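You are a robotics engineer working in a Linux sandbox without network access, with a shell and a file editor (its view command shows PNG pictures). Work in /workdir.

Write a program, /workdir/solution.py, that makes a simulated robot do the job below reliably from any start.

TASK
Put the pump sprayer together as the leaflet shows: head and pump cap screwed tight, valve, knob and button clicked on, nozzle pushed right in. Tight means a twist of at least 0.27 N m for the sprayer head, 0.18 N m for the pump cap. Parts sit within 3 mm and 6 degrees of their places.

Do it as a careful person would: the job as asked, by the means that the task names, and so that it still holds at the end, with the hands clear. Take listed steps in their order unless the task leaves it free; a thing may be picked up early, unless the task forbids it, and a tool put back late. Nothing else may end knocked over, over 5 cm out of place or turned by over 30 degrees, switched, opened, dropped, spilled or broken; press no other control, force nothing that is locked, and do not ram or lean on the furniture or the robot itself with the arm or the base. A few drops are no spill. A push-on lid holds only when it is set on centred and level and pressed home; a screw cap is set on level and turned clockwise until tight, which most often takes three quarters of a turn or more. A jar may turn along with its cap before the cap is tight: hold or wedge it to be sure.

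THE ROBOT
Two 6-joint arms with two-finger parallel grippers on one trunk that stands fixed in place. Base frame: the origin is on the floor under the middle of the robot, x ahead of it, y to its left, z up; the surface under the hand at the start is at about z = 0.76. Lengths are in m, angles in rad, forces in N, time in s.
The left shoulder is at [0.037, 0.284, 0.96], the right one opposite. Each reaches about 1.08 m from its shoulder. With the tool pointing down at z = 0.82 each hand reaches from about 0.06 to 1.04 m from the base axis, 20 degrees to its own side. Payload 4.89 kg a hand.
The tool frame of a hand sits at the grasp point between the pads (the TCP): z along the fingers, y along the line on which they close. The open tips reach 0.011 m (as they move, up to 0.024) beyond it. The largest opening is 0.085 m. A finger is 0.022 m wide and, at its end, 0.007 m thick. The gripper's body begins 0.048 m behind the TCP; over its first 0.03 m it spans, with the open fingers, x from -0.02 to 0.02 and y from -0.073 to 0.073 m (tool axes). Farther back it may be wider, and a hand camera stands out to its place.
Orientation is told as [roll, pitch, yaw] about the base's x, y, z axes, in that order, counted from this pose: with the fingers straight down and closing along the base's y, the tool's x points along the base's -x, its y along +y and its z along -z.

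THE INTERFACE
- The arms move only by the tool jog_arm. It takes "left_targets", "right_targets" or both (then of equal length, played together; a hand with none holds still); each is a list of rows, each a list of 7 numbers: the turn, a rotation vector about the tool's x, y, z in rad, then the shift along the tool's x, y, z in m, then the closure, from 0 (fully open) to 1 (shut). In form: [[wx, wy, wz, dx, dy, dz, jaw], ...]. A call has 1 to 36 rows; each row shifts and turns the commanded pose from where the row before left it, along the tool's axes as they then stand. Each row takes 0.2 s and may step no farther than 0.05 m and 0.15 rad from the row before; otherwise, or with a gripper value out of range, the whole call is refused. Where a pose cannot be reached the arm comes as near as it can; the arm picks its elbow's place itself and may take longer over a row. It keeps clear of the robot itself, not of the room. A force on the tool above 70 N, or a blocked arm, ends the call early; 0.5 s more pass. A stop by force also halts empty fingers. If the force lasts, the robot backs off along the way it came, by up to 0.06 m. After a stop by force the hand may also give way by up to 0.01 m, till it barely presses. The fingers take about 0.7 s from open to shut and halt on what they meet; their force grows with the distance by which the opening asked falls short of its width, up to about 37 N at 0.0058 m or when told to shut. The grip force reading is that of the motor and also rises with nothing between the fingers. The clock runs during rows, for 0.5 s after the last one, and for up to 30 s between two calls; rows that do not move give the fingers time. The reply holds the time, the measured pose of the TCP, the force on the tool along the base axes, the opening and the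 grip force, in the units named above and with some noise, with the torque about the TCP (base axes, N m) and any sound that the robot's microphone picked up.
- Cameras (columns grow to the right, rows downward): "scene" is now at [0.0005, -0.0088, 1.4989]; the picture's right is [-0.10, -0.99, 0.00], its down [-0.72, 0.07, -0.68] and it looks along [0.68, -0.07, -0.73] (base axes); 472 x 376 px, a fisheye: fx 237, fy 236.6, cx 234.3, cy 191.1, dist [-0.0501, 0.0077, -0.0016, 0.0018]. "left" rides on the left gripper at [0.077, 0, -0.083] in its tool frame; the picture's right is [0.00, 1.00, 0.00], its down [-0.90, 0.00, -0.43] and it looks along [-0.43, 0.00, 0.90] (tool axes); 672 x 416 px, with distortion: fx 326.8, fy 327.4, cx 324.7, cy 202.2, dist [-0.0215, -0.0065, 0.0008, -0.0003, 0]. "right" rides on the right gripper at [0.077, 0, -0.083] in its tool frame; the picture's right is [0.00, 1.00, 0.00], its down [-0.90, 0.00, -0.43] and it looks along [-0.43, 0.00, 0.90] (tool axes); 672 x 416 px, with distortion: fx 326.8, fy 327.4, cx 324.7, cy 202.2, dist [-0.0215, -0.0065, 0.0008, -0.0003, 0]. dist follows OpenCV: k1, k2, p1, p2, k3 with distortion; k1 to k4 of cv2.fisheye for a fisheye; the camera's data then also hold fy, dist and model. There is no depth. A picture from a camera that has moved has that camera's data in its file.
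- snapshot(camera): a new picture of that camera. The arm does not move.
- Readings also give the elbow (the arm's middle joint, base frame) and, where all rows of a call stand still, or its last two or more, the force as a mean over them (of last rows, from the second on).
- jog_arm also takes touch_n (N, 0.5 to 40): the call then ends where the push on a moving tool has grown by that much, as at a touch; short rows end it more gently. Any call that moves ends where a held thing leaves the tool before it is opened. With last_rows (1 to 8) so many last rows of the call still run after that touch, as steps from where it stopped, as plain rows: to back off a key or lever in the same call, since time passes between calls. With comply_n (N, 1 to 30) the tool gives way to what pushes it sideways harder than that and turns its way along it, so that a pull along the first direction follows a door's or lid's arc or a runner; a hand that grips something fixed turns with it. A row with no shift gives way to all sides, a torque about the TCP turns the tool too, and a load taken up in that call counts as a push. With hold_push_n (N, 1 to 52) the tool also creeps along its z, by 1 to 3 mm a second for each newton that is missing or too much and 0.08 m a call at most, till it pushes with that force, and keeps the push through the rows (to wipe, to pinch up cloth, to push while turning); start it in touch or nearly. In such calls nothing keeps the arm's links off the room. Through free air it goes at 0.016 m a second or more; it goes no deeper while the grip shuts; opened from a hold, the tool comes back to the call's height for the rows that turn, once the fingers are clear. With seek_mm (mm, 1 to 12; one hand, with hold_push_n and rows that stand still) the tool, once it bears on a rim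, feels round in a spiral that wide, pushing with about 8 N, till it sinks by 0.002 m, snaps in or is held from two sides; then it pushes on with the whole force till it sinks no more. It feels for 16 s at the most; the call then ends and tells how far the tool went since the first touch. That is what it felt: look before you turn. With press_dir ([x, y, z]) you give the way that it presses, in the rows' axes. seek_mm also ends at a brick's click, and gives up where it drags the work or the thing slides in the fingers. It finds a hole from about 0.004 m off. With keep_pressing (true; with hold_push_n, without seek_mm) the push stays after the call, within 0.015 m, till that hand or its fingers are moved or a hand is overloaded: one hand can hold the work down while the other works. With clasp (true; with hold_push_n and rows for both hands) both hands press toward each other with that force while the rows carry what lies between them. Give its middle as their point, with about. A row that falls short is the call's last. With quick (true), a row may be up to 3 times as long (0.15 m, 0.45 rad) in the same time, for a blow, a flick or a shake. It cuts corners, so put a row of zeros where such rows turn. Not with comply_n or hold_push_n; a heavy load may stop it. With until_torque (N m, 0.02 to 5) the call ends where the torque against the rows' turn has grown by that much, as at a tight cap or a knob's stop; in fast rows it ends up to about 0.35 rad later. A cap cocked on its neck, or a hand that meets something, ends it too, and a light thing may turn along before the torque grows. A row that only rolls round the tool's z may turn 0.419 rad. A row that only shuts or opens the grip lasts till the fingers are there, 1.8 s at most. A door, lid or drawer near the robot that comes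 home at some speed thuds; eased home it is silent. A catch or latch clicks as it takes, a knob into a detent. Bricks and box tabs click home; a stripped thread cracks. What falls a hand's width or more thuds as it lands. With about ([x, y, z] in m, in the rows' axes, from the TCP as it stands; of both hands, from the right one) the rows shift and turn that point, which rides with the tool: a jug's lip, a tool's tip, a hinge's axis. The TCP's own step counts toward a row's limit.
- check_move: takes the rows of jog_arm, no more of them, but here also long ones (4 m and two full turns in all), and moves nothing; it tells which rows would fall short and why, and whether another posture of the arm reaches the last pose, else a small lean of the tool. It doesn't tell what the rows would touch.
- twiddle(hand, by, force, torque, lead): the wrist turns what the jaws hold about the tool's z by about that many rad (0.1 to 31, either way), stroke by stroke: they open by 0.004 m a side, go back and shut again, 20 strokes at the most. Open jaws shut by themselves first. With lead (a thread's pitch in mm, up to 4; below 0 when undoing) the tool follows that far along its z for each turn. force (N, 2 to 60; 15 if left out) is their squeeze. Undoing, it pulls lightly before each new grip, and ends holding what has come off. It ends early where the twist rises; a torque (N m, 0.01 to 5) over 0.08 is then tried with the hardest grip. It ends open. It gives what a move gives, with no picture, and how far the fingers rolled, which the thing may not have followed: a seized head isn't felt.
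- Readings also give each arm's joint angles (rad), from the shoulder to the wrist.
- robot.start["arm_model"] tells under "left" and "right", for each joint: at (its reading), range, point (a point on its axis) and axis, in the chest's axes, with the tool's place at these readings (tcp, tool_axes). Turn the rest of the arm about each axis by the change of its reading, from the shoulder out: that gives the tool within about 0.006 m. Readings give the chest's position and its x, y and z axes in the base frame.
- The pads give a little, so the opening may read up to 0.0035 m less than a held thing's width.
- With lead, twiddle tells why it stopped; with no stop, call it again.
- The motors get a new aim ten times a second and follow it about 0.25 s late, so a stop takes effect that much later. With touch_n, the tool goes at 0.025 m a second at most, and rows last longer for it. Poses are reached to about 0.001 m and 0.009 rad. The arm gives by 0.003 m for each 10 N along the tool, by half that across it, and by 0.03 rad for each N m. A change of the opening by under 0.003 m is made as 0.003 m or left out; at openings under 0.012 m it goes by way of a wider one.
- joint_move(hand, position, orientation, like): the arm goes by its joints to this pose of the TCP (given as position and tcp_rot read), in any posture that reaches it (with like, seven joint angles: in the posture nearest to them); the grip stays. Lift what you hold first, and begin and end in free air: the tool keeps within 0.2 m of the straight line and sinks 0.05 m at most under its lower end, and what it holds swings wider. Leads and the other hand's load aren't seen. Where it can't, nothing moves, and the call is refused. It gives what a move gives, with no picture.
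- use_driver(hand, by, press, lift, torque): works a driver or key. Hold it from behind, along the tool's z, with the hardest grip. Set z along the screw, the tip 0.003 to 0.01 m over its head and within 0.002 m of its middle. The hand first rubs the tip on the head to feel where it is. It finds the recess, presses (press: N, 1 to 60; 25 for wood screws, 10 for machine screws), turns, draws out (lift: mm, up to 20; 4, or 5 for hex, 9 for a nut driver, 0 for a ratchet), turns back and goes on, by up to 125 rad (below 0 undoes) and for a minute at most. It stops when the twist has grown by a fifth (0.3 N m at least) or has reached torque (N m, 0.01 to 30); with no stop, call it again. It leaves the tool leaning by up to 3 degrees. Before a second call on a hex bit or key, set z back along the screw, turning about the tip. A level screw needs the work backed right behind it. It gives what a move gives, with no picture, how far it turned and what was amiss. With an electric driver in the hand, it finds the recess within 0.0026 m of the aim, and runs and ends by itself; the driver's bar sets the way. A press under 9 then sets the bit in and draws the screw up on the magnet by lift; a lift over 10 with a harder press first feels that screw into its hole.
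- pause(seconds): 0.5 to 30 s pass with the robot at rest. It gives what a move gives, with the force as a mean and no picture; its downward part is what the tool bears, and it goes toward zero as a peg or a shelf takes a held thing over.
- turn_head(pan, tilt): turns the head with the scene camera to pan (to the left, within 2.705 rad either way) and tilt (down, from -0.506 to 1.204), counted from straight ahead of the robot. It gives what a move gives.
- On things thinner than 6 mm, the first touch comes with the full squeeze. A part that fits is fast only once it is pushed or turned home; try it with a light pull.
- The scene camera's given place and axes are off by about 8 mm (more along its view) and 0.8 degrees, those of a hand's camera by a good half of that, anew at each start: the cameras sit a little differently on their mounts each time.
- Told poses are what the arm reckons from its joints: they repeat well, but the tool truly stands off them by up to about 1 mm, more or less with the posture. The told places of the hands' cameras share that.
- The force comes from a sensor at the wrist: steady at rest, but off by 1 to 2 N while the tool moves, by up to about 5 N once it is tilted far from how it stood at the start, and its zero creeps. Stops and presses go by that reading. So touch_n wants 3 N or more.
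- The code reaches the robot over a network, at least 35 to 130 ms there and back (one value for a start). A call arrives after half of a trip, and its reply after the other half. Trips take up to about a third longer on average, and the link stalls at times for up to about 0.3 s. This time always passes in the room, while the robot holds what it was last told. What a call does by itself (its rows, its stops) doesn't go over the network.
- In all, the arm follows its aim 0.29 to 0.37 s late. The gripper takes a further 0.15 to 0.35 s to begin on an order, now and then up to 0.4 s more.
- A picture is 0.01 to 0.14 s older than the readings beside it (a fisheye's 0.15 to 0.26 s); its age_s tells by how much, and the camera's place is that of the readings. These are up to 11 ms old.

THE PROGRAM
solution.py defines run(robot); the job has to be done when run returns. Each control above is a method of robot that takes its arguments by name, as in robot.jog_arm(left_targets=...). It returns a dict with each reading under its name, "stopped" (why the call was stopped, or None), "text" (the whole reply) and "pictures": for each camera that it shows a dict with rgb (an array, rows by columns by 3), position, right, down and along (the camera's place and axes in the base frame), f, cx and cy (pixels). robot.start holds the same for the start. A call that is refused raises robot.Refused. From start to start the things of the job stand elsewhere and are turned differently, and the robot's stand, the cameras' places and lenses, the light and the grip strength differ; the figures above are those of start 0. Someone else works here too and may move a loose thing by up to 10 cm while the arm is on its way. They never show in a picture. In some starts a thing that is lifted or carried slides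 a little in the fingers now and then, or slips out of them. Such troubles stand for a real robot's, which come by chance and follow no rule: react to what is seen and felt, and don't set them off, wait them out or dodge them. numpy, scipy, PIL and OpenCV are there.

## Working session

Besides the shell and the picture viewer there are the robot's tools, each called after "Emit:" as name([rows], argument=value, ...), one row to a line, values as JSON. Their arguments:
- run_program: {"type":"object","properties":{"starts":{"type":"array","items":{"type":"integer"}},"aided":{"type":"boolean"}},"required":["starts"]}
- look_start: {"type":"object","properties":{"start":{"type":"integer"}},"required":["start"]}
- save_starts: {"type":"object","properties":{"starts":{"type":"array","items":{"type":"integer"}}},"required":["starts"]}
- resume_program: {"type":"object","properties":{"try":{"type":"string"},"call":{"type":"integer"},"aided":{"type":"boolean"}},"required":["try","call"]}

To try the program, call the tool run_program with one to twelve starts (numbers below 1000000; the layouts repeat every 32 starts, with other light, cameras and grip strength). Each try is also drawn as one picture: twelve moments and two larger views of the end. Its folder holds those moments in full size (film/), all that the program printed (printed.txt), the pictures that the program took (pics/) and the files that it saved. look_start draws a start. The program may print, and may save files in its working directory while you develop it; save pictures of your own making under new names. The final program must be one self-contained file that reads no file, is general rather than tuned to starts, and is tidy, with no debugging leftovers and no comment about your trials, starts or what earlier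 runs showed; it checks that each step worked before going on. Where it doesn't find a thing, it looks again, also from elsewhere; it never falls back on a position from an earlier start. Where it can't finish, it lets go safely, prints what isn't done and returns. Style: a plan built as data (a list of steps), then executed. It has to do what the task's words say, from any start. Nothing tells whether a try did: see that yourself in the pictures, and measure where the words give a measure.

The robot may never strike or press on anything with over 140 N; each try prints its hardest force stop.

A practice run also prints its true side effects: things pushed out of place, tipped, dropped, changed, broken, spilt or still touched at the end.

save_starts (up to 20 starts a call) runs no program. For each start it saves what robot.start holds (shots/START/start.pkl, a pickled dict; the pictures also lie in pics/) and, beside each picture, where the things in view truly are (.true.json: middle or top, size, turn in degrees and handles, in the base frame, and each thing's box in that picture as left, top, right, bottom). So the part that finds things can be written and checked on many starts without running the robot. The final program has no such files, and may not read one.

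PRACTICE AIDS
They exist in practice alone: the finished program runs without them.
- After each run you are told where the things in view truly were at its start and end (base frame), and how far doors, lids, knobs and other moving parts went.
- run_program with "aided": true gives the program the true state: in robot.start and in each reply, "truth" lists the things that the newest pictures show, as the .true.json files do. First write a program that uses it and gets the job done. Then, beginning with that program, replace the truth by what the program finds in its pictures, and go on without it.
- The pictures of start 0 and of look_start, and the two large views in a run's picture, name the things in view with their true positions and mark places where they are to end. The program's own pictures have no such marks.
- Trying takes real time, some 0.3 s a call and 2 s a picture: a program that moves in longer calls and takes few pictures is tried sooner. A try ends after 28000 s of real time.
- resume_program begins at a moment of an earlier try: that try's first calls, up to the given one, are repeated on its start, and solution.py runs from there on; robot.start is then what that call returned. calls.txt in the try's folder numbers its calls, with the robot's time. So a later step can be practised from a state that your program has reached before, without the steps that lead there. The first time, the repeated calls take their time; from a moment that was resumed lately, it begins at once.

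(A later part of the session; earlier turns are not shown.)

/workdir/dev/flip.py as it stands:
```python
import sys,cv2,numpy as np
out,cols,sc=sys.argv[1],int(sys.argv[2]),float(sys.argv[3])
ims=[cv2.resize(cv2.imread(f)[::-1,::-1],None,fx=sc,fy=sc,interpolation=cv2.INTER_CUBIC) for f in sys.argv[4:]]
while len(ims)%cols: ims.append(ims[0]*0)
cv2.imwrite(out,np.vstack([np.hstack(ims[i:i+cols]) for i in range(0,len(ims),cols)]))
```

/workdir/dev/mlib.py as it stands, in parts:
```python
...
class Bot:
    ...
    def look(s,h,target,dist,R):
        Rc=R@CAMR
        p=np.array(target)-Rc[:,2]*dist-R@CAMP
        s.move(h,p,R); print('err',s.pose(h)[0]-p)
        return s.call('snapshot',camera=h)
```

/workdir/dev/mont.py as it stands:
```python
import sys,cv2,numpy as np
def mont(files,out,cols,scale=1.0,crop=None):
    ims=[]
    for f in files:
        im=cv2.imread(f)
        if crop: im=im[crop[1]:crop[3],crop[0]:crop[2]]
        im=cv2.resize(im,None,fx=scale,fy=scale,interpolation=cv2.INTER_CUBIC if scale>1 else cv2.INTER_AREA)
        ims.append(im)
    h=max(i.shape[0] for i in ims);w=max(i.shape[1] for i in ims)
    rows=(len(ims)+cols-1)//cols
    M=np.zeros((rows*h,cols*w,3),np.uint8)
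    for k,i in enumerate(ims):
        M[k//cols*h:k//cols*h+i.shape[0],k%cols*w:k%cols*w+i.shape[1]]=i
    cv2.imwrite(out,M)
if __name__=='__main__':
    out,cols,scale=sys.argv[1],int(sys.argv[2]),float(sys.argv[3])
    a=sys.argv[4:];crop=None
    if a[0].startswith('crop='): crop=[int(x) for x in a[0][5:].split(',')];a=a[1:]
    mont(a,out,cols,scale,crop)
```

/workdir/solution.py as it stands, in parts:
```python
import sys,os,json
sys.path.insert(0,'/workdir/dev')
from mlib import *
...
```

View /tmp/m.png

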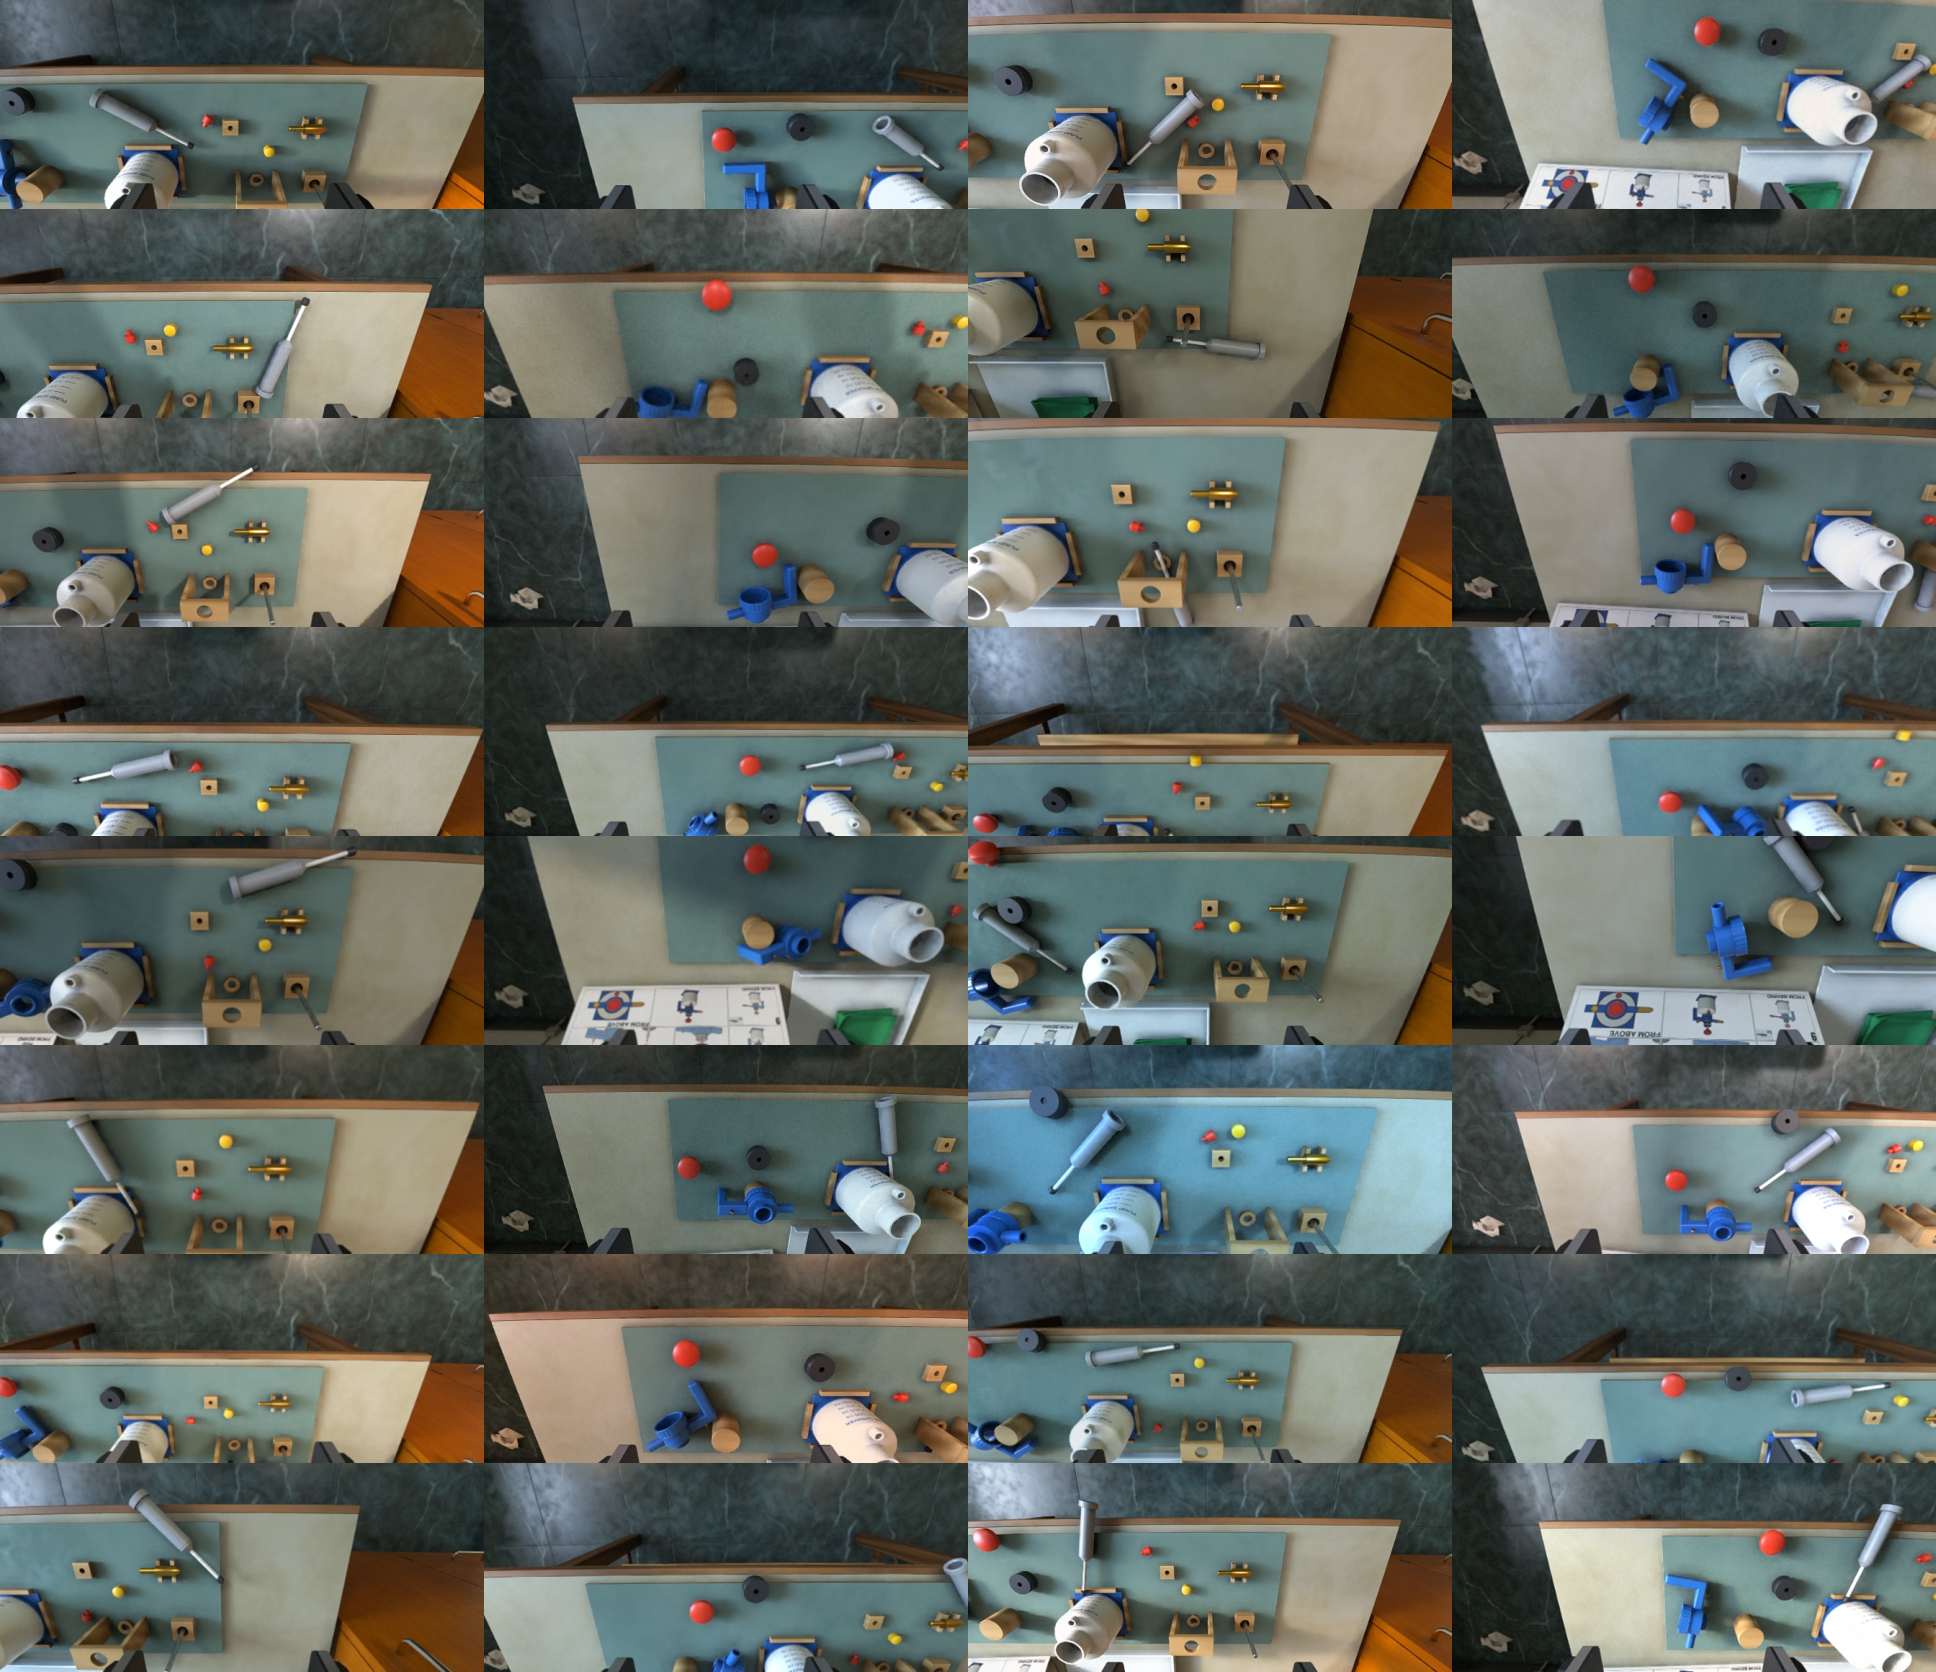

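```bash
cd /workdir
mkdir -p src; cat > src/a_geom.py <<'E'
import math
from dataclasses import dataclass, field

import cv2
import numpy as np
from scipy.spatial.transform import Rotation

MM = 0.001
X, Y, Z = np.eye(3)


# ---------------------------------------------------------------- frames

def unit(v):
    return v / np.maximum(np.linalg.norm(v, axis=-1, keepdims=True), 1e-12)


def turn(vector):
    """The rotation matrix of a rotation vector."""
    return cv2.Rodrigues(np.asarray(vector, float))[0]


def turn_of(matrix):
    """The rotation vector of a rotation matrix."""
    return Rotation.from_matrix(matrix).as_rotvec()


def frame(rotation=None, origin=(0, 0, 0)):
    pose = np.eye(4)
    if rotation is not None:
        pose[:3, :3] = rotation
    pose[:3, 3] = origin
    return pose


def inverse(pose):
    return frame(pose[:3, :3].T, -pose[:3, :3].T @ pose[:3, 3])


def apply(pose, points):
    return np.asarray(points) @ pose[:3, :3].T + pose[:3, 3]


def shifted(pose, by):
    return frame(pose[:3, :3], pose[:3, 3] + by)


def nudged(pose, step):
    """The pose turned about its origin by step[:3] and shifted by step[3:], in the outer axes."""
    return frame(turn(step[:3]) @ pose[:3, :3], pose[:3, 3] + step[3:])


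def difference(a, b):
    """The step with which nudged() takes b to a."""
    return np.r_[turn_of(a[:3, :3] @ b[:3, :3].T), a[:3, 3] - b[:3, 3]]


def swing(a, b):
    """The least rotation that takes direction a to direction b."""
    axis = np.cross(a, b)
    return turn(unit(axis) * math.atan2(np.linalg.norm(axis), a @ b))


# ---------------------------------------------------------------- shapes

@dataclass
class Solid:
    """A box (half sizes x, y, z) or a cone along its z (lower radius, upper radius, half height)."""
    is_box: bool
    pose: np.ndarray
    size: tuple
    marked: bool = False


def box(x, y, z, at=np.eye(4)):
    """A box from its three spans in mm."""
    spans = np.array([x, y, z]) * MM
    return [Solid(True, at @ frame(origin=spans.mean(1)), np.abs(spans[:, 1] - spans[:, 0]) / 2)]


def lathe(*profile, at=np.eye(4)):
    """A turned body from its outline, given as (height, radius) in mm."""
    outline = np.array(profile) * MM
    return [Solid(False, at @ frame(origin=Z * (a[0] + b[0]) / 2), (a[1], b[1], (b[0] - a[0]) / 2))
            for a, b in zip(outline, outline[1:]) if b[0] > a[0]]


def hole(height, radius, at=np.eye(4)):
    """The mouth of a bore: a disc whose rim shows as an edge inside the outline."""
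    return [Solid(False, at @ frame(origin=Z * height * MM), (radius * MM, radius * MM, 1e-5), True)]


def place(x=0, y=0, z=0, rotation=(0, 0, 0)):
    return frame(turn(rotation), np.array([x, y, z]) * MM)


class Shape:
    """A union of solids that rays can be cast at and distances be measured to."""

    def __init__(self, solids):
        self.solids = solids
        self.is_box = np.array([s.is_box for s in solids], bool)
        self.marked = np.array([s.marked for s in solids], bool)
        self.size = np.array([s.size for s in solids], float).reshape(-1, 3)
        poses = np.array([s.pose for s in solids]).reshape(-1, 4, 4)
        self.axes, self.centre = poses[:, :3, :3], poses[:, :3, 3]
        self.bound = np.where(self.is_box, np.linalg.norm(self.size, axis=1),
                              np.hypot(self.size[:, :2].max(1), self.size[:, 2]))
        self._creases = {}

    def at(self, pose):
        return [Solid(s.is_box, pose @ s.pose, s.size, s.marked) for s in self.solids]

    def local(self, index, vectors):
        return np.einsum('nij,ni->nj', self.axes[index], vectors)

    def outer(self, index, vectors):
        return np.einsum('nij,nj->ni', self.axes[index], vectors)

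    def cast(self, eye, rays, shrink=0.0):
        """How far each unit ray goes before it meets the shape (inf if it misses)."""
        to = self.centre - eye
        along = rays @ to.T
        ray, index = np.nonzero((np.sum(to * to, 1) - along ** 2 < self.bound ** 2)
                                & (along > -self.bound) & ~self.marked)
        start, way = self.local(index, -to[index]), self.local(index, rays[ray])
        way = np.where(np.abs(way) < 1e-9, 1e-9, way)
        size, is_box = self.size[index] - shrink, self.is_box[index]
        half = np.where(is_box[:, None], size, np.c_[np.ones((len(size), 2)), self.size[index, 2]])
        a, b = (-half - start) / way, (half - start) / way
        enter, leave = np.minimum(a, b).max(1), np.maximum(a, b).min(1)
        slope = (size[:, 1] - size[:, 0]) / (2 * half[:, 2])
        radius = size[:, :2].mean(1) + slope * start[:, 2]
        growth = slope * way[:, 2]
        qa = way[:, 0] ** 2 + way[:, 1] ** 2 - growth ** 2
        qa = np.where(np.abs(qa) < 1e-12, 1e-12, qa)
        qb = start[:, 0] * way[:, 0] + start[:, 1] * way[:, 1] - radius * growth
        square = qb ** 2 - qa * (start[:, 0] ** 2 + start[:, 1] ** 2 - radius ** 2)
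        root = np.sqrt(np.maximum(square, 0))
        first, second = (-qb - root) / qa, (-qb + root) / qa
        first = np.where((qa < 0) & (growth < 0), -np.inf, first)
        second = np.where((qa < 0) & (growth > 0), np.inf, second)
        enter = np.where(is_box, enter, np.maximum(enter, first))
        leave = np.where(is_box, leave, np.minimum(leave, second))
        met = (enter < leave) & (leave > 0) & (is_box | (square > 0))
        reach = np.full(len(rays), np.inf)
        np.minimum.at(reach, ray[met], enter[met])
        return reach

    def distance(self, points, most=0.05):
        """The signed distance of each point from the shape, cut off at `most`."""
        gap = np.full(len(points), most)
        square = np.sum(points ** 2, 1)[:, None] - 2 * points @ self.centre.T + np.sum(self.centre ** 2, 1)
        point, index = np.nonzero((square < (self.bound + most) ** 2) & ~self.marked)
        p, size = self.local(index, points[point] - self.centre[index]), self.size[index]
        over = np.abs(p) - size
        cone = ~self.is_box[index]
        slope = (size[cone, 1] - size[cone, 0]) / (2 * size[cone, 2])
        radius = size[cone, :2].mean(1) + slope * np.clip(p[cone, 2], -size[cone, 2], size[cone, 2])
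        over[cone, 0] = (np.hypot(p[cone, 0], p[cone, 1]) - radius) / np.hypot(1, slope)
        over[cone, 1] = -1
        np.minimum.at(gap, point, np.linalg.norm(np.maximum(over, 0), axis=1) + np.minimum(over.max(1), 0))
        return gap

    def surface(self, index, spots):
        """Points from their solids' own coordinates: -1..1 on a box; cosine, sine, -1..1 on a cone."""
        size = self.size[index]
        radius = size[:, :2].mean(1) + spots[:, 2] * (size[:, 1] - size[:, 0]) / 2
        scale = np.where(self.is_box[index, None], size, np.c_[radius, radius, size[:, 2]])
        return self.centre[index] + self.outer(index, spots * scale)

    def creases(self, spacing):
        """Spots along the boxes' edges and the cones' rims: (solid, spot, tangent)."""
        if spacing not in self._creases:
            rows = []
            for i, solid in enumerate(self.solids):
                if solid.is_box:
                    for k in range(3):
                        for s in spread(2 * solid.size[k] / spacing, 60):
                            rows += [(i, *np.roll((s, a, b), k), *np.eye(3)[k]) for a in (-1, 1) for b in (-1, 1)]
                    continue
                for end in (1,) if solid.marked else (-1, 1):
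                    for a in math.pi * spread(max(12, 2 * math.pi * solid.size[end > 0] / spacing), 80):
                        rows.append((i, math.cos(a), math.sin(a), end, -math.sin(a), math.cos(a), 0))
            rows = np.array(rows)
            self._creases[spacing] = rows[:, 0].astype(int), rows[:, 1:4], rows[:, 4:]
        return self._creases[spacing]

    def limbs(self, eye, spacing):
        """Spots along the lines where the cones curve away from the eye: (solid, spot, tangent)."""
        rows = []
        for i in np.nonzero(~self.is_box & ~self.marked)[0]:
            (low, high, half), e = self.size[i], (eye - self.centre[i]) @ self.axes[i]
            slope = (high - low) / (2 * half)
            cosine = ((low + high) / 2 + slope * e[2]) / max(math.hypot(e[0], e[1]), 1e-9)
            if abs(cosine) < 1:
                for a in math.atan2(e[1], e[0]) + np.array([-1, 1]) * math.acos(cosine):
                    c, s = math.cos(a), math.sin(a)
                    rows += [(i, c, s, h, slope * c, slope * s, 1) for h in spread(2 * half / spacing, 60)]
        rows = np.array(rows).reshape(-1, 7)
        return rows[:, 0].astype(int), rows[:, 1:4], unit(rows[:, 4:])


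def spread(count, most):
    """About `count` values, evenly spread within -1..1."""
    count = int(np.clip(round(count), 1, most))
    return (np.arange(count) + 0.5) * 2 / count - 1
E
cat > dev/dimfit_models.py <<'E'
from a_geom import *
H=math.pi/2
# name -> (dict of dims, builder)
def tank(d): return (box((-d['b'],d['b']),(-d['b'],d['b']),(0,d['bh']))+lathe((d['bh'],d['r']),(d['h1'],d['r']),(d['h2'],d['r2']),(d['h3'],d['r3']),(d['h3'],d['rn']),(d['hn'],d['rn']))
   +hole(d['hn'],d['ri'])+lathe((100,d['vr']),(d['vh'],d['vr']),at=place(d['vx']))+hole(d['vh'],d['vi'],place(d['vx'])))
def head(d): return (lathe((0,d['rc']),(d['hc'],d['rc']),(d['hc'],d['rb']),(d['hb'],d['rb']),(d['hb'],d['rn']),(d['hn'],d['rn']))+hole(d['hn'],d['ri'])
   +lathe((20,d['rs']),(d['ls'],d['rs']),at=place(z=d['zs'],rotation=(-H,0,0)))+hole(d['ls'],d['si'],place(z=d['zs'],rotation=(-H,0,0)))
   +box((-d['w'],d['w']),(-d['y1'],-20),(d['z0'],d['z1']))+box((-d['w2'],d['w2']),(-d['y1'],-d['y0']),(d['zl'],d['z0']))
   +lathe((d['z1'],d['rp']),(d['hp'],d['rp']),at=place(y=-d['yp'])))
def barrel(d): return lathe((-d['l'],d['rt']),(-d['lt'],d['rt']),(-d['lt'],d['rd']),(-d['lc'],d['rd']),(-d['lc'],d['rc']),(-d['lb'],d['r']),(-d['lf'],d['r']),(-d['lf'],d['rf']),(0,d['rf']))+hole(0,d['ri'])
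def rod(d): return lathe((0,9.5),(8,9.5),(8,d['r']),(d['l'],d['r']))
def cap(d): return lathe((0,d['r']),(d['h1'],d['r']),(d['h1'],d['r2']),(d['h'],d['r2']))+hole(d['h'],d['ri'])
def knob(d): return lathe((0,d['rs']),(d['h0'],d['rs']),(d['h0'],d['r0']),(d['h1'],d['r']),(d['h2'],d['r']),(d['h3'],d['r3']),(d['h'],3))
def button(d): return lathe((0,d['r']),(d['h1'],d['r']),(d['h'],d['r2']))
def valve(d): return lathe((-d['ls'],d['rs']-1),(-d['ls']+1,d['rs']),(0,d['rs']),(0,d['r']),(d['h'],d['r']))
def nozzle(d): return lathe((-d['ls'],d['rs']-1),(-d['ls']+1,d['rs']),(0,d['rs']),(0,d['r']),(d['h1'],d['r']),(d['h'],d['rt']))
def board(d):
    s=box((-d['bx'],d['bx']),(-380,380),(-8,0))
    s+=lathe((0,d['pr']),(d['ph'],d['pr']),at=place(d['px'],d['py']))
    n0,n1,nl,nh,tx=d['n0'],d['n1'],d['nl'],d['nh'],d['tx']
    for g in (-1,1):
        s+=box((tx+g*n0,tx+g*n1),(-nl,nl),(0,nh))+box((tx-nl,tx+nl),(g*n0,g*n1),(0,nh))
    a=place(d['gx'],d['gy'])
    for g in (-1,1): s+=box((-d['gw'],d['gw']),(g*d['g0'],g*d['g1']),(0,d['gz']),a)
    s+=box((-d['gw'],d['gw']),(-d['g1'],d['g1']),(d['gz'],d['gh']),a)+hole(d['gh'],d['gr'],a)+lathe((0,d['rr']),(d['rh'],d['rr']),at=a)
    a=place(d['vx'],d['vy']); s+=box((-d['vw'],d['vw']),(-d['vw'],d['vw']),(0,d['vh']),a)+hole(d['vh'],d['vr'],a)
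    a=place(d['kx'],d['ky']); s+=box((-d['kw'],d['kw']),(-d['kw'],d['kw']),(0,d['kh']),a)+hole(d['kh'],d['kr'],a)
    return s
M={'tank':(dict(b=52,bh=6,r=47,h1=98,h2=102,r2=45,h3=116,r3=24,rn=23,hn=145,ri=19,vr=7.5,vh=120,vx=-35,vi=4.5),tank),
'head':(dict(rc=29,hc=16,rb=27,hb=44,rn=17,hn=57,ri=13,rs=8.5,ls=56,zs=35,si=5,w=10,w2=10,y1=80,y0=65,z0=27,z1=43,zl=-37,rp=3,hp=51,yp=57),head),
'barrel':(dict(l=180,rt=5,lt=170,rd=3.5,lc=118,rc=5,lb=110,r=12.5,lf=8,rf=16,ri=10.5),barrel),
'rod':(dict(r=3.2,l=135),rod),
'cap':(dict(r=21.3,h1=14,r2=21,h=24,ri=4.2),cap),
'knob':(dict(rs=8,h0=10,r0=12,h1=17,r=21,h2=25,h3=28.5,r3=13,h=30),knob),
'button':(dict(r=9.5,h1=13,h=15,r2=6),button),
'valve':(dict(ls=9,rs=4,r=8,h=12),valve),
'nozzle':(dict(ls=25,rs=4.5,r=8,h1=28,h=40,rt=3),nozzle),
'board':(dict(bx=125,pr=22,ph=50,px=55,py=-210,tx=45,n0=54,n1=63,nl=38,nh=10,gx=60,gy=200,gw=22,g0=30,g1=38,gz=97,gh=105,gr=13,rr=13,rh=8,vx=-50,vy=150,vw=15,vh=12,vr=5,kx=60,ky=310,kw=18,kh=20,kr=10),board)}
E
cat > src/b_view.py <<'E'
from a_geom import *


# ---------------------------------------------------------------- pictures

class View:
    """A picture of a hand's camera, with the camera's told place and the tool's pose at that time."""

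    def __init__(self, picture, hand, tool, gap):
        self.hand, self.tool, self.gap = hand, tool, gap
        self.rgb = picture['rgb'].astype(np.float32)
        self.focal = np.array([picture['f'], picture['fy']])
        self.middle = np.array([picture['cx'], picture['cy']])
        self.dist = np.asarray(picture['dist'], float)
        axes = np.column_stack([picture[k] for k in ('right', 'down', 'along')])
        self.told = frame(Rotation.from_matrix(axes).as_matrix(), picture['position'])
        self.camera = self.told

    def pixels(self, points):
        """Where points, given in the camera's axes, lie in the picture."""
        k1, k2, p1, p2, k3 = self.dist
        x, y = np.clip(points[:, :2] / np.maximum(points[:, 2:], 1e-4), -1.6, 1.6).T
        r = x * x + y * y
        radial = 1 + r * (k1 + r * (k2 + r * k3))
        bent = np.c_[x * radial + 2 * p1 * x * y + p2 * (r + 2 * x * x),
                     y * radial + p1 * (r + 2 * y * y) + 2 * p2 * x * y]
        return bent * self.focal + self.middle

    def project(self, points):
        return self.pixels(apply(inverse(self.camera), points))

    def rays(self, pixels):
        """The directions, in the base frame, in which the pixels look."""
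        matrix = np.array([[self.focal[0], 0, self.middle[0]], [0, self.focal[1], self.middle[1]], [0, 0, 1]])
        flat = cv2.undistortPoints(np.asarray(pixels, float).reshape(-1, 1, 2), matrix, self.dist)[:, 0]
        return unit(np.c_[flat, np.ones(len(flat))]) @ self.camera[:3, :3].T

    def covers(self, pixels, margin=0):
        return np.all((pixels > margin) & (pixels < np.array(self.rgb.shape[1::-1]) - 1 - margin), axis=-1)


def sample(image, pixels):
    pixels = pixels.astype(np.float32)
    return cv2.remap(image, pixels[..., 0], pixels[..., 1], cv2.INTER_LINEAR, borderMode=cv2.BORDER_REPLICATE)
E
cat > dev/dimfit.py <<'E'
import sys,json,glob,pickle,os
sys.path[:0]=['/workdir/src','/workdir/dev']
from b_view import *
import dimfit_models as DM
from scipy.optimize import least_squares
CAM=frame(np.array([[0,1,0],[-.9027,0,-.4303],[-.4303,0,.9027]]).T,[.077,0,-.083])
def load(f):
    j=json.load(open(f[:-4]+'.json')); j['rgb']=cv2.imread(f)[:,:,::-1]
    v=View(j,'left' if 'left' in f else 'right',None,.085); v.tool=v.told@inverse(CAM); v.name=f; return v
def outline(v,shape,pose,others,spacing=.002,inner=False):
    eye=apply(inverse(pose),v.camera[:3,3])
    idx,spots,tan=[np.concatenate(a) for a in zip(shape.creases(spacing),shape.limbs(eye,spacing))]
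    P=shape.surface(idx,spots); uv=v.project(apply(pose,P))
    k=v.covers(uv,6); idx,spots,tan,P,uv=idx[k],spots[k],tan[k],P[k],uv[k]
    d=np.linalg.norm(P-eye,axis=1); ray=(P-eye)/d[:,None]
    k=shape.cast(eye,ray,.00012)>d-.0002; idx,spots,tan,P,uv,d,ray=[a[k] for a in (idx,spots,tan,P,uv,d,ray)]
    side=np.cross(ray,shape.outer(idx,tan)); k=np.linalg.norm(side,axis=1)>.25; side=unit(side)
    px=1/v.focal[0]
    a=shape.cast(eye,unit(ray+side*px*.6))-d>.012; b=shape.cast(eye,unit(ray-side*px*.6))-d>.012
    side=np.where(b[:,None],-side,side); sil=a!=b
    k&=sil|shape.marked[idx]|(inner&shape.is_box[idx]&~a)
    if others is not None:
        for g in (-2.5,0,2.5):
            k&=others.cast(v.camera[:3,3],unit(ray+side*px*g)@pose[:3,:3].T,.0003)>d-.001
    idx,spots,P,uv,side,sil,tan=[a[k] for a in (idx,spots,P,uv,side,sil,tan)]
    t=unit(v.project(apply(pose,P+shape.outer(idx,tan)*1e-4))-uv); n=np.c_[-t[:,1],t[:,0]]
    n*=np.sign(np.sum(n*(v.project(apply(pose,P+side*1e-4))-uv),1))[:,None]
    return idx,spots,uv,n,sil
def edges(v,uv,n,reach):
    s=np.arange(-reach-1.5,reach+1.51,.5); t=np.c_[-n[:,1],n[:,0]]
    pr=sum(sample(v.rgb,uv[:,None]+s[None,:,None]*n[:,None]+o*t[:,None]) for o in (-1,0,1))/3
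    g=np.linalg.norm(pr[:,4:]-pr[:,:-4],axis=2); s=s[2:-2]
    pk=(g[:,1:-1]>=g[:,:-2])&(g[:,1:-1]>g[:,2:])
    sc=pk*g[:,1:-1]*np.exp(-.5*(s[1:-1]/(.7*reach))**2)
    j=sc.argmax(1)+1; i=np.arange(len(j)); a,b,c=g[i,j-1],g[i,j],g[i,j+1]
    off=s[j]+.25*(a-c)/np.minimum(a-2*b+c,-1e-6)
    return off,b*(sc.max(1)>0)
FING=Shape(box((-13,13),(41,75),(-50,13))+box((-13,13),(-75,-41),(-50,13))+box((-22,22),(-75,75),(-80,-46)))
class Prob:
    def __init__(s,views,poses,free):
        s.views=views; s.poses=poses; s.dims={k:dict(DM.M[k][0]) for k in DM.M}; s.free=free
        s.cal={'left':np.zeros(6),'right':np.zeros(6)}; s.dv=np.zeros((len(views),6))
    def shape(s,k): return Shape(DM.M[k.split('.')[0]][1](s.dims[k.split('.')[0]]))
    def setcams(s):
        for v,d in zip(s.views,s.dv):
            c=s.cal[v.hand]; v.camera=nudged(v.told@frame(turn(c[:3]),c[3:]),d)
    def measure(s,reach):
        s.setcams(); sh={k:s.shape(k) for k in s.poses}; obs=[]
        for vi,v in enumerate(s.views):
            for k in s.poses:
                oth=Shape(sum([sh[o].at(s.poses[o]) for o in s.poses if o!=k],[])+FING.at(v.tool))
                idx,spots,uv,n,sil=outline(v,sh[k],s.poses[k],oth,.004 if k=='board' else .002,inner=False)
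                if len(idx)<3: continue
                off,st=edges(v,uv,n,reach); g=st>10
                if g.sum(): obs.append((vi,k,idx[g],spots[g],uv[g]+off[g,None]*n[g],n[g],np.minimum(st[g]/35,1)))
        s.obs=obs
    def res(s,only=None):
        s.setcams(); sh={k:s.shape(k) for k in s.poses if only is None or k.split('.')[0]==only}
        return [np.sum((s.views[vi].project(apply(s.poses[k],sh[k].surface(idx,sp)))-m)*n,1) if k in sh else None for vi,k,idx,sp,m,n,w in s.obs]
    def step(s,scale,dims=True,prior=.5):
        r0=s.res(); cols=[]; setters=[]; pri=[]
        def col(f,eps,only,pr,val=0):
            f(eps); r=s.res(only); f(-eps)
            cols.append(np.concatenate([(a-b)/eps if a is not None else b*0 for a,b in zip(r,r0)])); setters.append(f); pri.append((1/pr,val))
        for k,fr in s.free.items():
            for i in fr:
                def f(e,k=k,i=i): s.poses[k]=nudged(s.poses[k],np.eye(6)[i]*e)
                col(f,1e-5,k.split('.')[0],.02 if i<3 else .002)
        if dims:
          for k in {k.split('.')[0] for k in s.poses}:
            for n in s.dims[k]:
                def f(e,k=k,n=n): s.dims[k][n]+=e
                col(f,.01,k,prior)
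        for h in {v.hand for v in s.views}:
            for i in range(6):
                def f(e,h=h,i=i): s.cal[h][i]+=e
                col(f,1e-5,None,.007 if i<3 else .004,s.cal[h][i])
        vid=np.concatenate([np.full(len(o[2]),o[0]) for o in s.obs]); r=np.concatenate(r0)
        for i in range(6):
            s.dv[:,i]+=1e-5; c=(np.concatenate(s.res())-r)/1e-5; s.dv[:,i]-=1e-5
            for vi in range(len(s.views)):
                def f(e,vi=vi,i=i): s.dv[vi,i]+=e
                cols.append(c*(vid==vi)); setters.append(f); pri.append((1/(.0003 if i<3 else .0001),s.dv[vi,i]))
        J=np.array(cols).T; w0=np.concatenate([o[6] for o in s.obs]); pri=np.array(pri); x=np.zeros(J.shape[1])
        for it in range(6):
            e=r+J@x; w=w0/(1+(e/scale)**2)**2
            x=-np.linalg.solve((J.T*w)@J+np.diag(pri[:,0]**2),(J.T*w)@r+pri[:,0]**2*pri[:,1])
        for f,e in zip(setters,x): f(e)
        return np.median(np.abs(r+J@x))
    def draw(s,vi,sc=2,crop=None):
        s.setcams(); v=s.views[vi]; im=cv2.resize(np.clip(v.rgb[:,:,::-1]*1.4,0,255).astype(np.uint8),None,fx=sc,fy=sc,interpolation=cv2.INTER_CUBIC)
        sh={k:s.shape(k) for k in s.poses}
        for k in s.poses:
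            oth=Shape(sum([sh[o].at(s.poses[o]) for o in s.poses if o!=k],[])+FING.at(v.tool))
            for p in outline(v,sh[k],s.poses[k],oth,.002)[2]:
                cv2.circle(im,tuple(int(x) for x in ((p+.5)*sc-.5)*16),12,(0,255,255),-1,cv2.LINE_AA,4)
        if crop: im=im[crop[1]*sc:crop[3]*sc,crop[0]*sc:crop[2]*sc]
        return im[::-1,::-1]
def lying(c,yaw,mid):
    a=np.array([math.cos(yaw),math.sin(yaw),0]); return frame(swing(Z,a),np.array(c)-a*mid)
if __name__=='__main__':
    views=[load(f) for f in sorted(glob.glob('runs/006_start4/pics/*t.png'))]
    poses={'board':frame(origin=[.685,0,.768]),'tank':frame(origin=[.73,0,.768]),'head':frame(origin=[.74,-.21,.805]),'cap':frame(origin=[.589,-.14,.768]),
      'knob':frame(origin=[.647,-.281,.768]),'button':frame(origin=[.601,.174,.768]),'rod':frame(origin=[.745,.31,.768]),
      'nozzle':lying([.634,.282,.786],math.pi/2,.0075),'barrel':lying([.638,.123,.78],math.radians(188),-.09),'valve':lying([.688,.172,.776],math.radians(16),.0015)}
    free={'board':[],'tank':[2,3,4],'head':[2,3,4,5],'cap':[3,4],'knob':[3,4],'button':[3,4],'rod':[3,4],'nozzle':[2,3,4,5],'barrel':range(6),'valve':[2,3,4,5]}
    p=Prob(views,poses,free)
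    for reach,sc in [(8,4),(6,3),(4,2)]:
        p.measure(reach); print(p.step(sc,False))
    print(p.cal)
    pickle.dump(p,open('/tmp/p.pkl','wb'))
    cv2.imwrite('/tmp/a.png',np.vstack([np.hstack([p.draw(i,1) for i in r]) for r in [(2,4,12),(13,14,15),(18,22,23)]]))
E
time python3 dev/dimfit.py
```

```text
2.0583235944473546
1.1503497471004933
0.8564862680473828
{'left': array([ 0.01184339,  0.01732072, -0.00243825, -0.00103147, -0.00117348,
       -0.00353686]), 'right': array([ 5.18912625e-03, -1.95553536e-05,  7.61844543e-04, -1.49894075e-03,
       -4.14229119e-03,  1.85585817e-04])}
real	0m5.781s
user	0m5.753s
sys	0m0.536s
```

View /tmp/a.png

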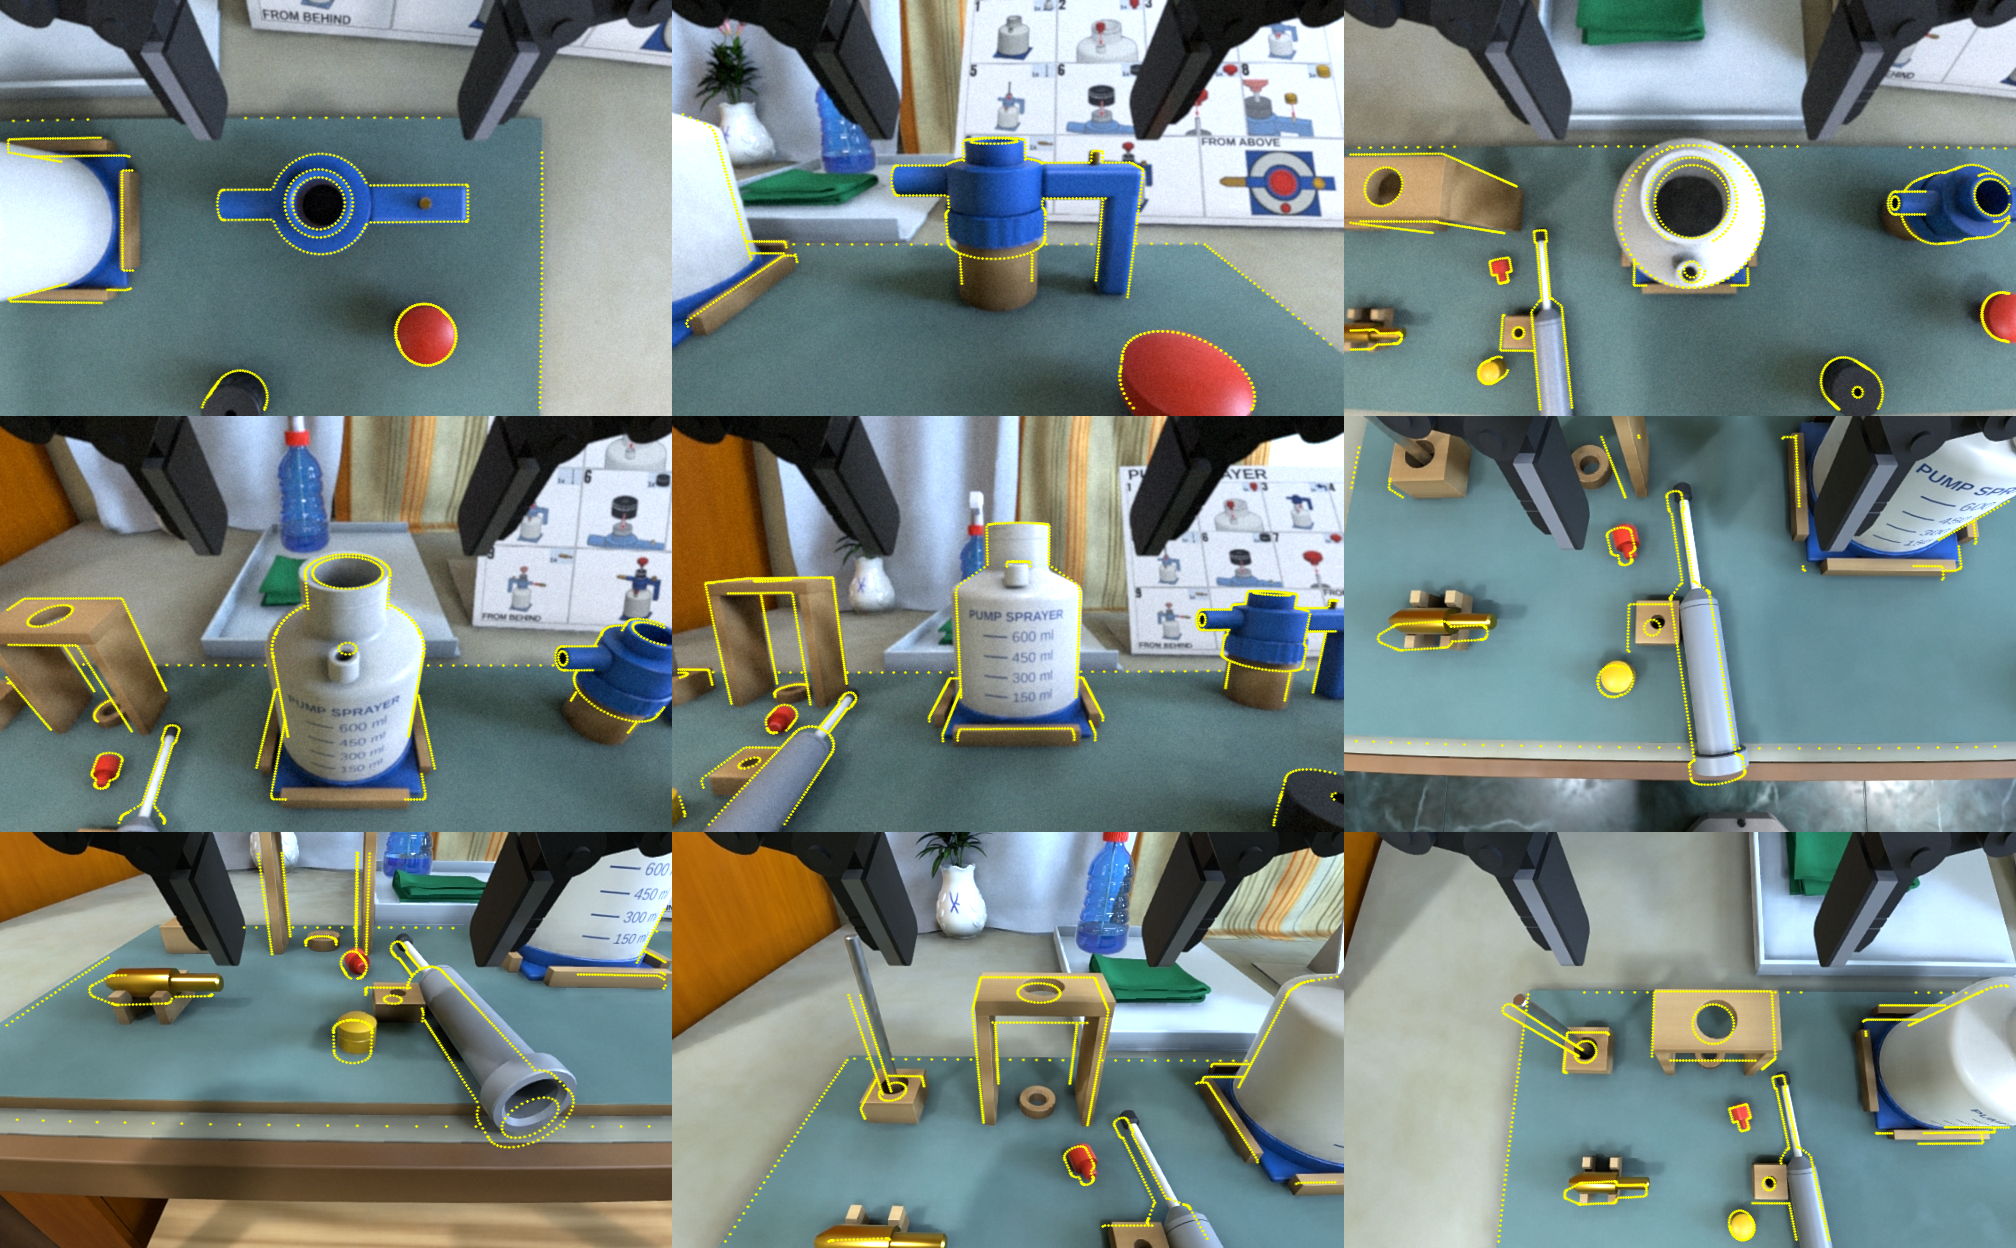

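```bash
cd /workdir; python3 - <<'E'
s=open('dev/dimfit_models.py').read()
s=s.replace("    s=box((-d['bx'],d['bx']),(-380,380),(-8,0))\n    s+=lathe","    s=lathe").replace("dict(bx=125,pr","dict(pr")
s=s.replace("M={","M={'plate':({},lambda d:box((-125,125),(-380,380),(-8,0))),\n")
s=s.replace("hc=16,rb=27,hb=44,rn=17,hn=57,ri=13,rs=8.5,ls=56,zs=35,si=5,w=10,w2=10,y1=80,y0=65,z0=27,z1=43,zl=-37,rp=3,hp=51","hc=14,rb=26,hb=40,rn=16,hn=52,ri=13,rs=8.5,ls=56,zs=31,si=5,w=10,w2=10,y1=79,y0=65,z0=23,z1=39,zl=-41,rp=3,hp=47")
s=s.replace("r=47,h1=98,h2=102,r2=45,h3=116,r3=24,rn=23,hn=145,ri=19","r=45,h1=98,h2=102,r2=43,h3=116,r3=24,rn=22,hn=145,ri=19").replace("pr=22","pr=21").replace("n0=54,n1=63","n0=53,n1=61").replace("gw=22","gw=20")
open('dev/dimfit_models.py','w').write(s)
s=open('dev/dimfit.py').read()
s=s.replace("poses={'board'","poses={'plate':frame(origin=[.685,0,.768]),'board'").replace(".805]",".8095]").replace("k=='board'","k=='plate'")
s=s.replace("""    for reach,sc in [(8,4),(6,3),(4,2)]:
        p.measure(reach); print(p.step(sc,False))
""","""    p.free={}
    for reach,sc in [(20,12),(16,10),(12,8),(10,6),(8,4),(6,3)]:
        p.measure(reach); print(p.step(sc,False))
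    p.free=free
    for reach,sc in [(8,4),(6,3),(6,3),(5,2),(4,2),(4,1.5),(3,1),(3,1),(2,.7),(2,.7)]:
        p.measure(reach); print(p.step(sc,True))
    for k in p.dims: print(k,np.round(p.poses[k][:3,3]*1000,1),np.round(p.poses[k][:3,2],3),' '.join(f'{a}={b:.1f}' for a,b in p.dims[k].items()))
    print(np.round(p.dv.std(0)*1000,2))
""")
open('dev/dimfit.py','w').write(s)
E
time python3 dev/dimfit.py
```

```text
2.714633528675118
1.8131538157895857
1.5359689762777784
1.393560810973762
1.2171621631133147
1.069156073082524
0.3676182724515016
0.300931122741222
0.29866926774124014
0.274136192343432
0.26654886762809177
0.2593628588869231
0.24579792636304118
0.24639109855656854
0.2351230950447299
0.2342099800420674
plate [685.   0. 768.] [0. 0. 1.] 
tank [ 7.302e+02 -1.000e-01  7.680e+02] [0. 0. 1.] b=51.3 bh=5.2 r=50.2 h1=96.3 h2=100.2 r2=48.9 h3=113.9 r3=23.3 rn=21.2 hn=145.5 ri=21.2 vr=7.9 vh=118.4 vx=-35.1 vi=2.5
head [ 740.3 -210.3  810.6] [0. 0. 1.] rc=29.3 hc=15.7 rb=26.9 hb=39.3 rn=16.4 hn=50.6 ri=12.4 rs=8.7 ls=55.7 zs=28.9 si=5.1 w=9.2 w2=8.5 y1=79.8 y0=62.7 z0=20.5 z1=37.2 zl=-41.4 rp=2.8 hp=45.2 yp=55.1
barrel [548.7 110.4 779.8] [-0.99  -0.142 -0.005] l=178.2 rt=5.8 lt=169.7 rd=3.0 lc=116.2 rc=1.9 lb=108.4 r=12.2 lf=9.5 rf=16.0 ri=12.2
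rod [745.  310.3 768. ] [0. 0. 1.] r=3.9 l=131.7
cap [ 589.4 -140.2  768. ] [0. 0. 1.] r=21.2 h1=16.0 r2=21.3 h=23.8 ri=4.2
knob [ 647.5 -281.6  768. ] [0. 0. 1.] rs=8.6 h0=10.1 r0=12.8 h1=15.2 r=21.0 h2=25.1 h3=30.2 r3=15.1 h=30.0
button [601.1 174.  768. ] [0. 0. 1.] r=9.5 h1=13.2 h=15.2 r2=7.2
valve [686.  171.1 776.4] [0.961 0.276 0.   ] ls=8.2 rs=4.0 r=7.9 h=11.1
nozzle [633.5 276.2 786.1] [-0.002  1.     0.   ] ls=25.9 rs=4.8 r=8.0 h1=29.7 h=39.0 rt=2.9
board [685.   0. 768.] [0. 0. 1.] pr=24.4 ph=50.0 px=55.9 py=-210.4 tx=45.3 n0=52.9 n1=60.8 nl=36.8 nh=12.3 gx=60.1 gy=200.1 gw=19.8 g0=32.2 g1=39.9 gz=95.5 gh=105.4 gr=12.8 rr=13.7 rh=10.2 vx=-49.9 vy=149.9 vw=13.5 vh=12.1 vr=4.5 kx=60.1 ky=310.2 kw=19.3 kh=22.2 kr=10.3
[0.14 0.23 0.17 0.11 0.09 0.07]
{'left': array([ 0.0020075 ,  0.01061052, -0.0068788 ,  0.00314639, -0.00685125,
       -0.0032783 ]), 'right': array([ 0.00346351,  0.00148086,  0.00037598, -0.00158911, -0.00450347,
       -0.00020134])}
real	0m26.902s
user	0m31.299s
sys	0m0.963s
```

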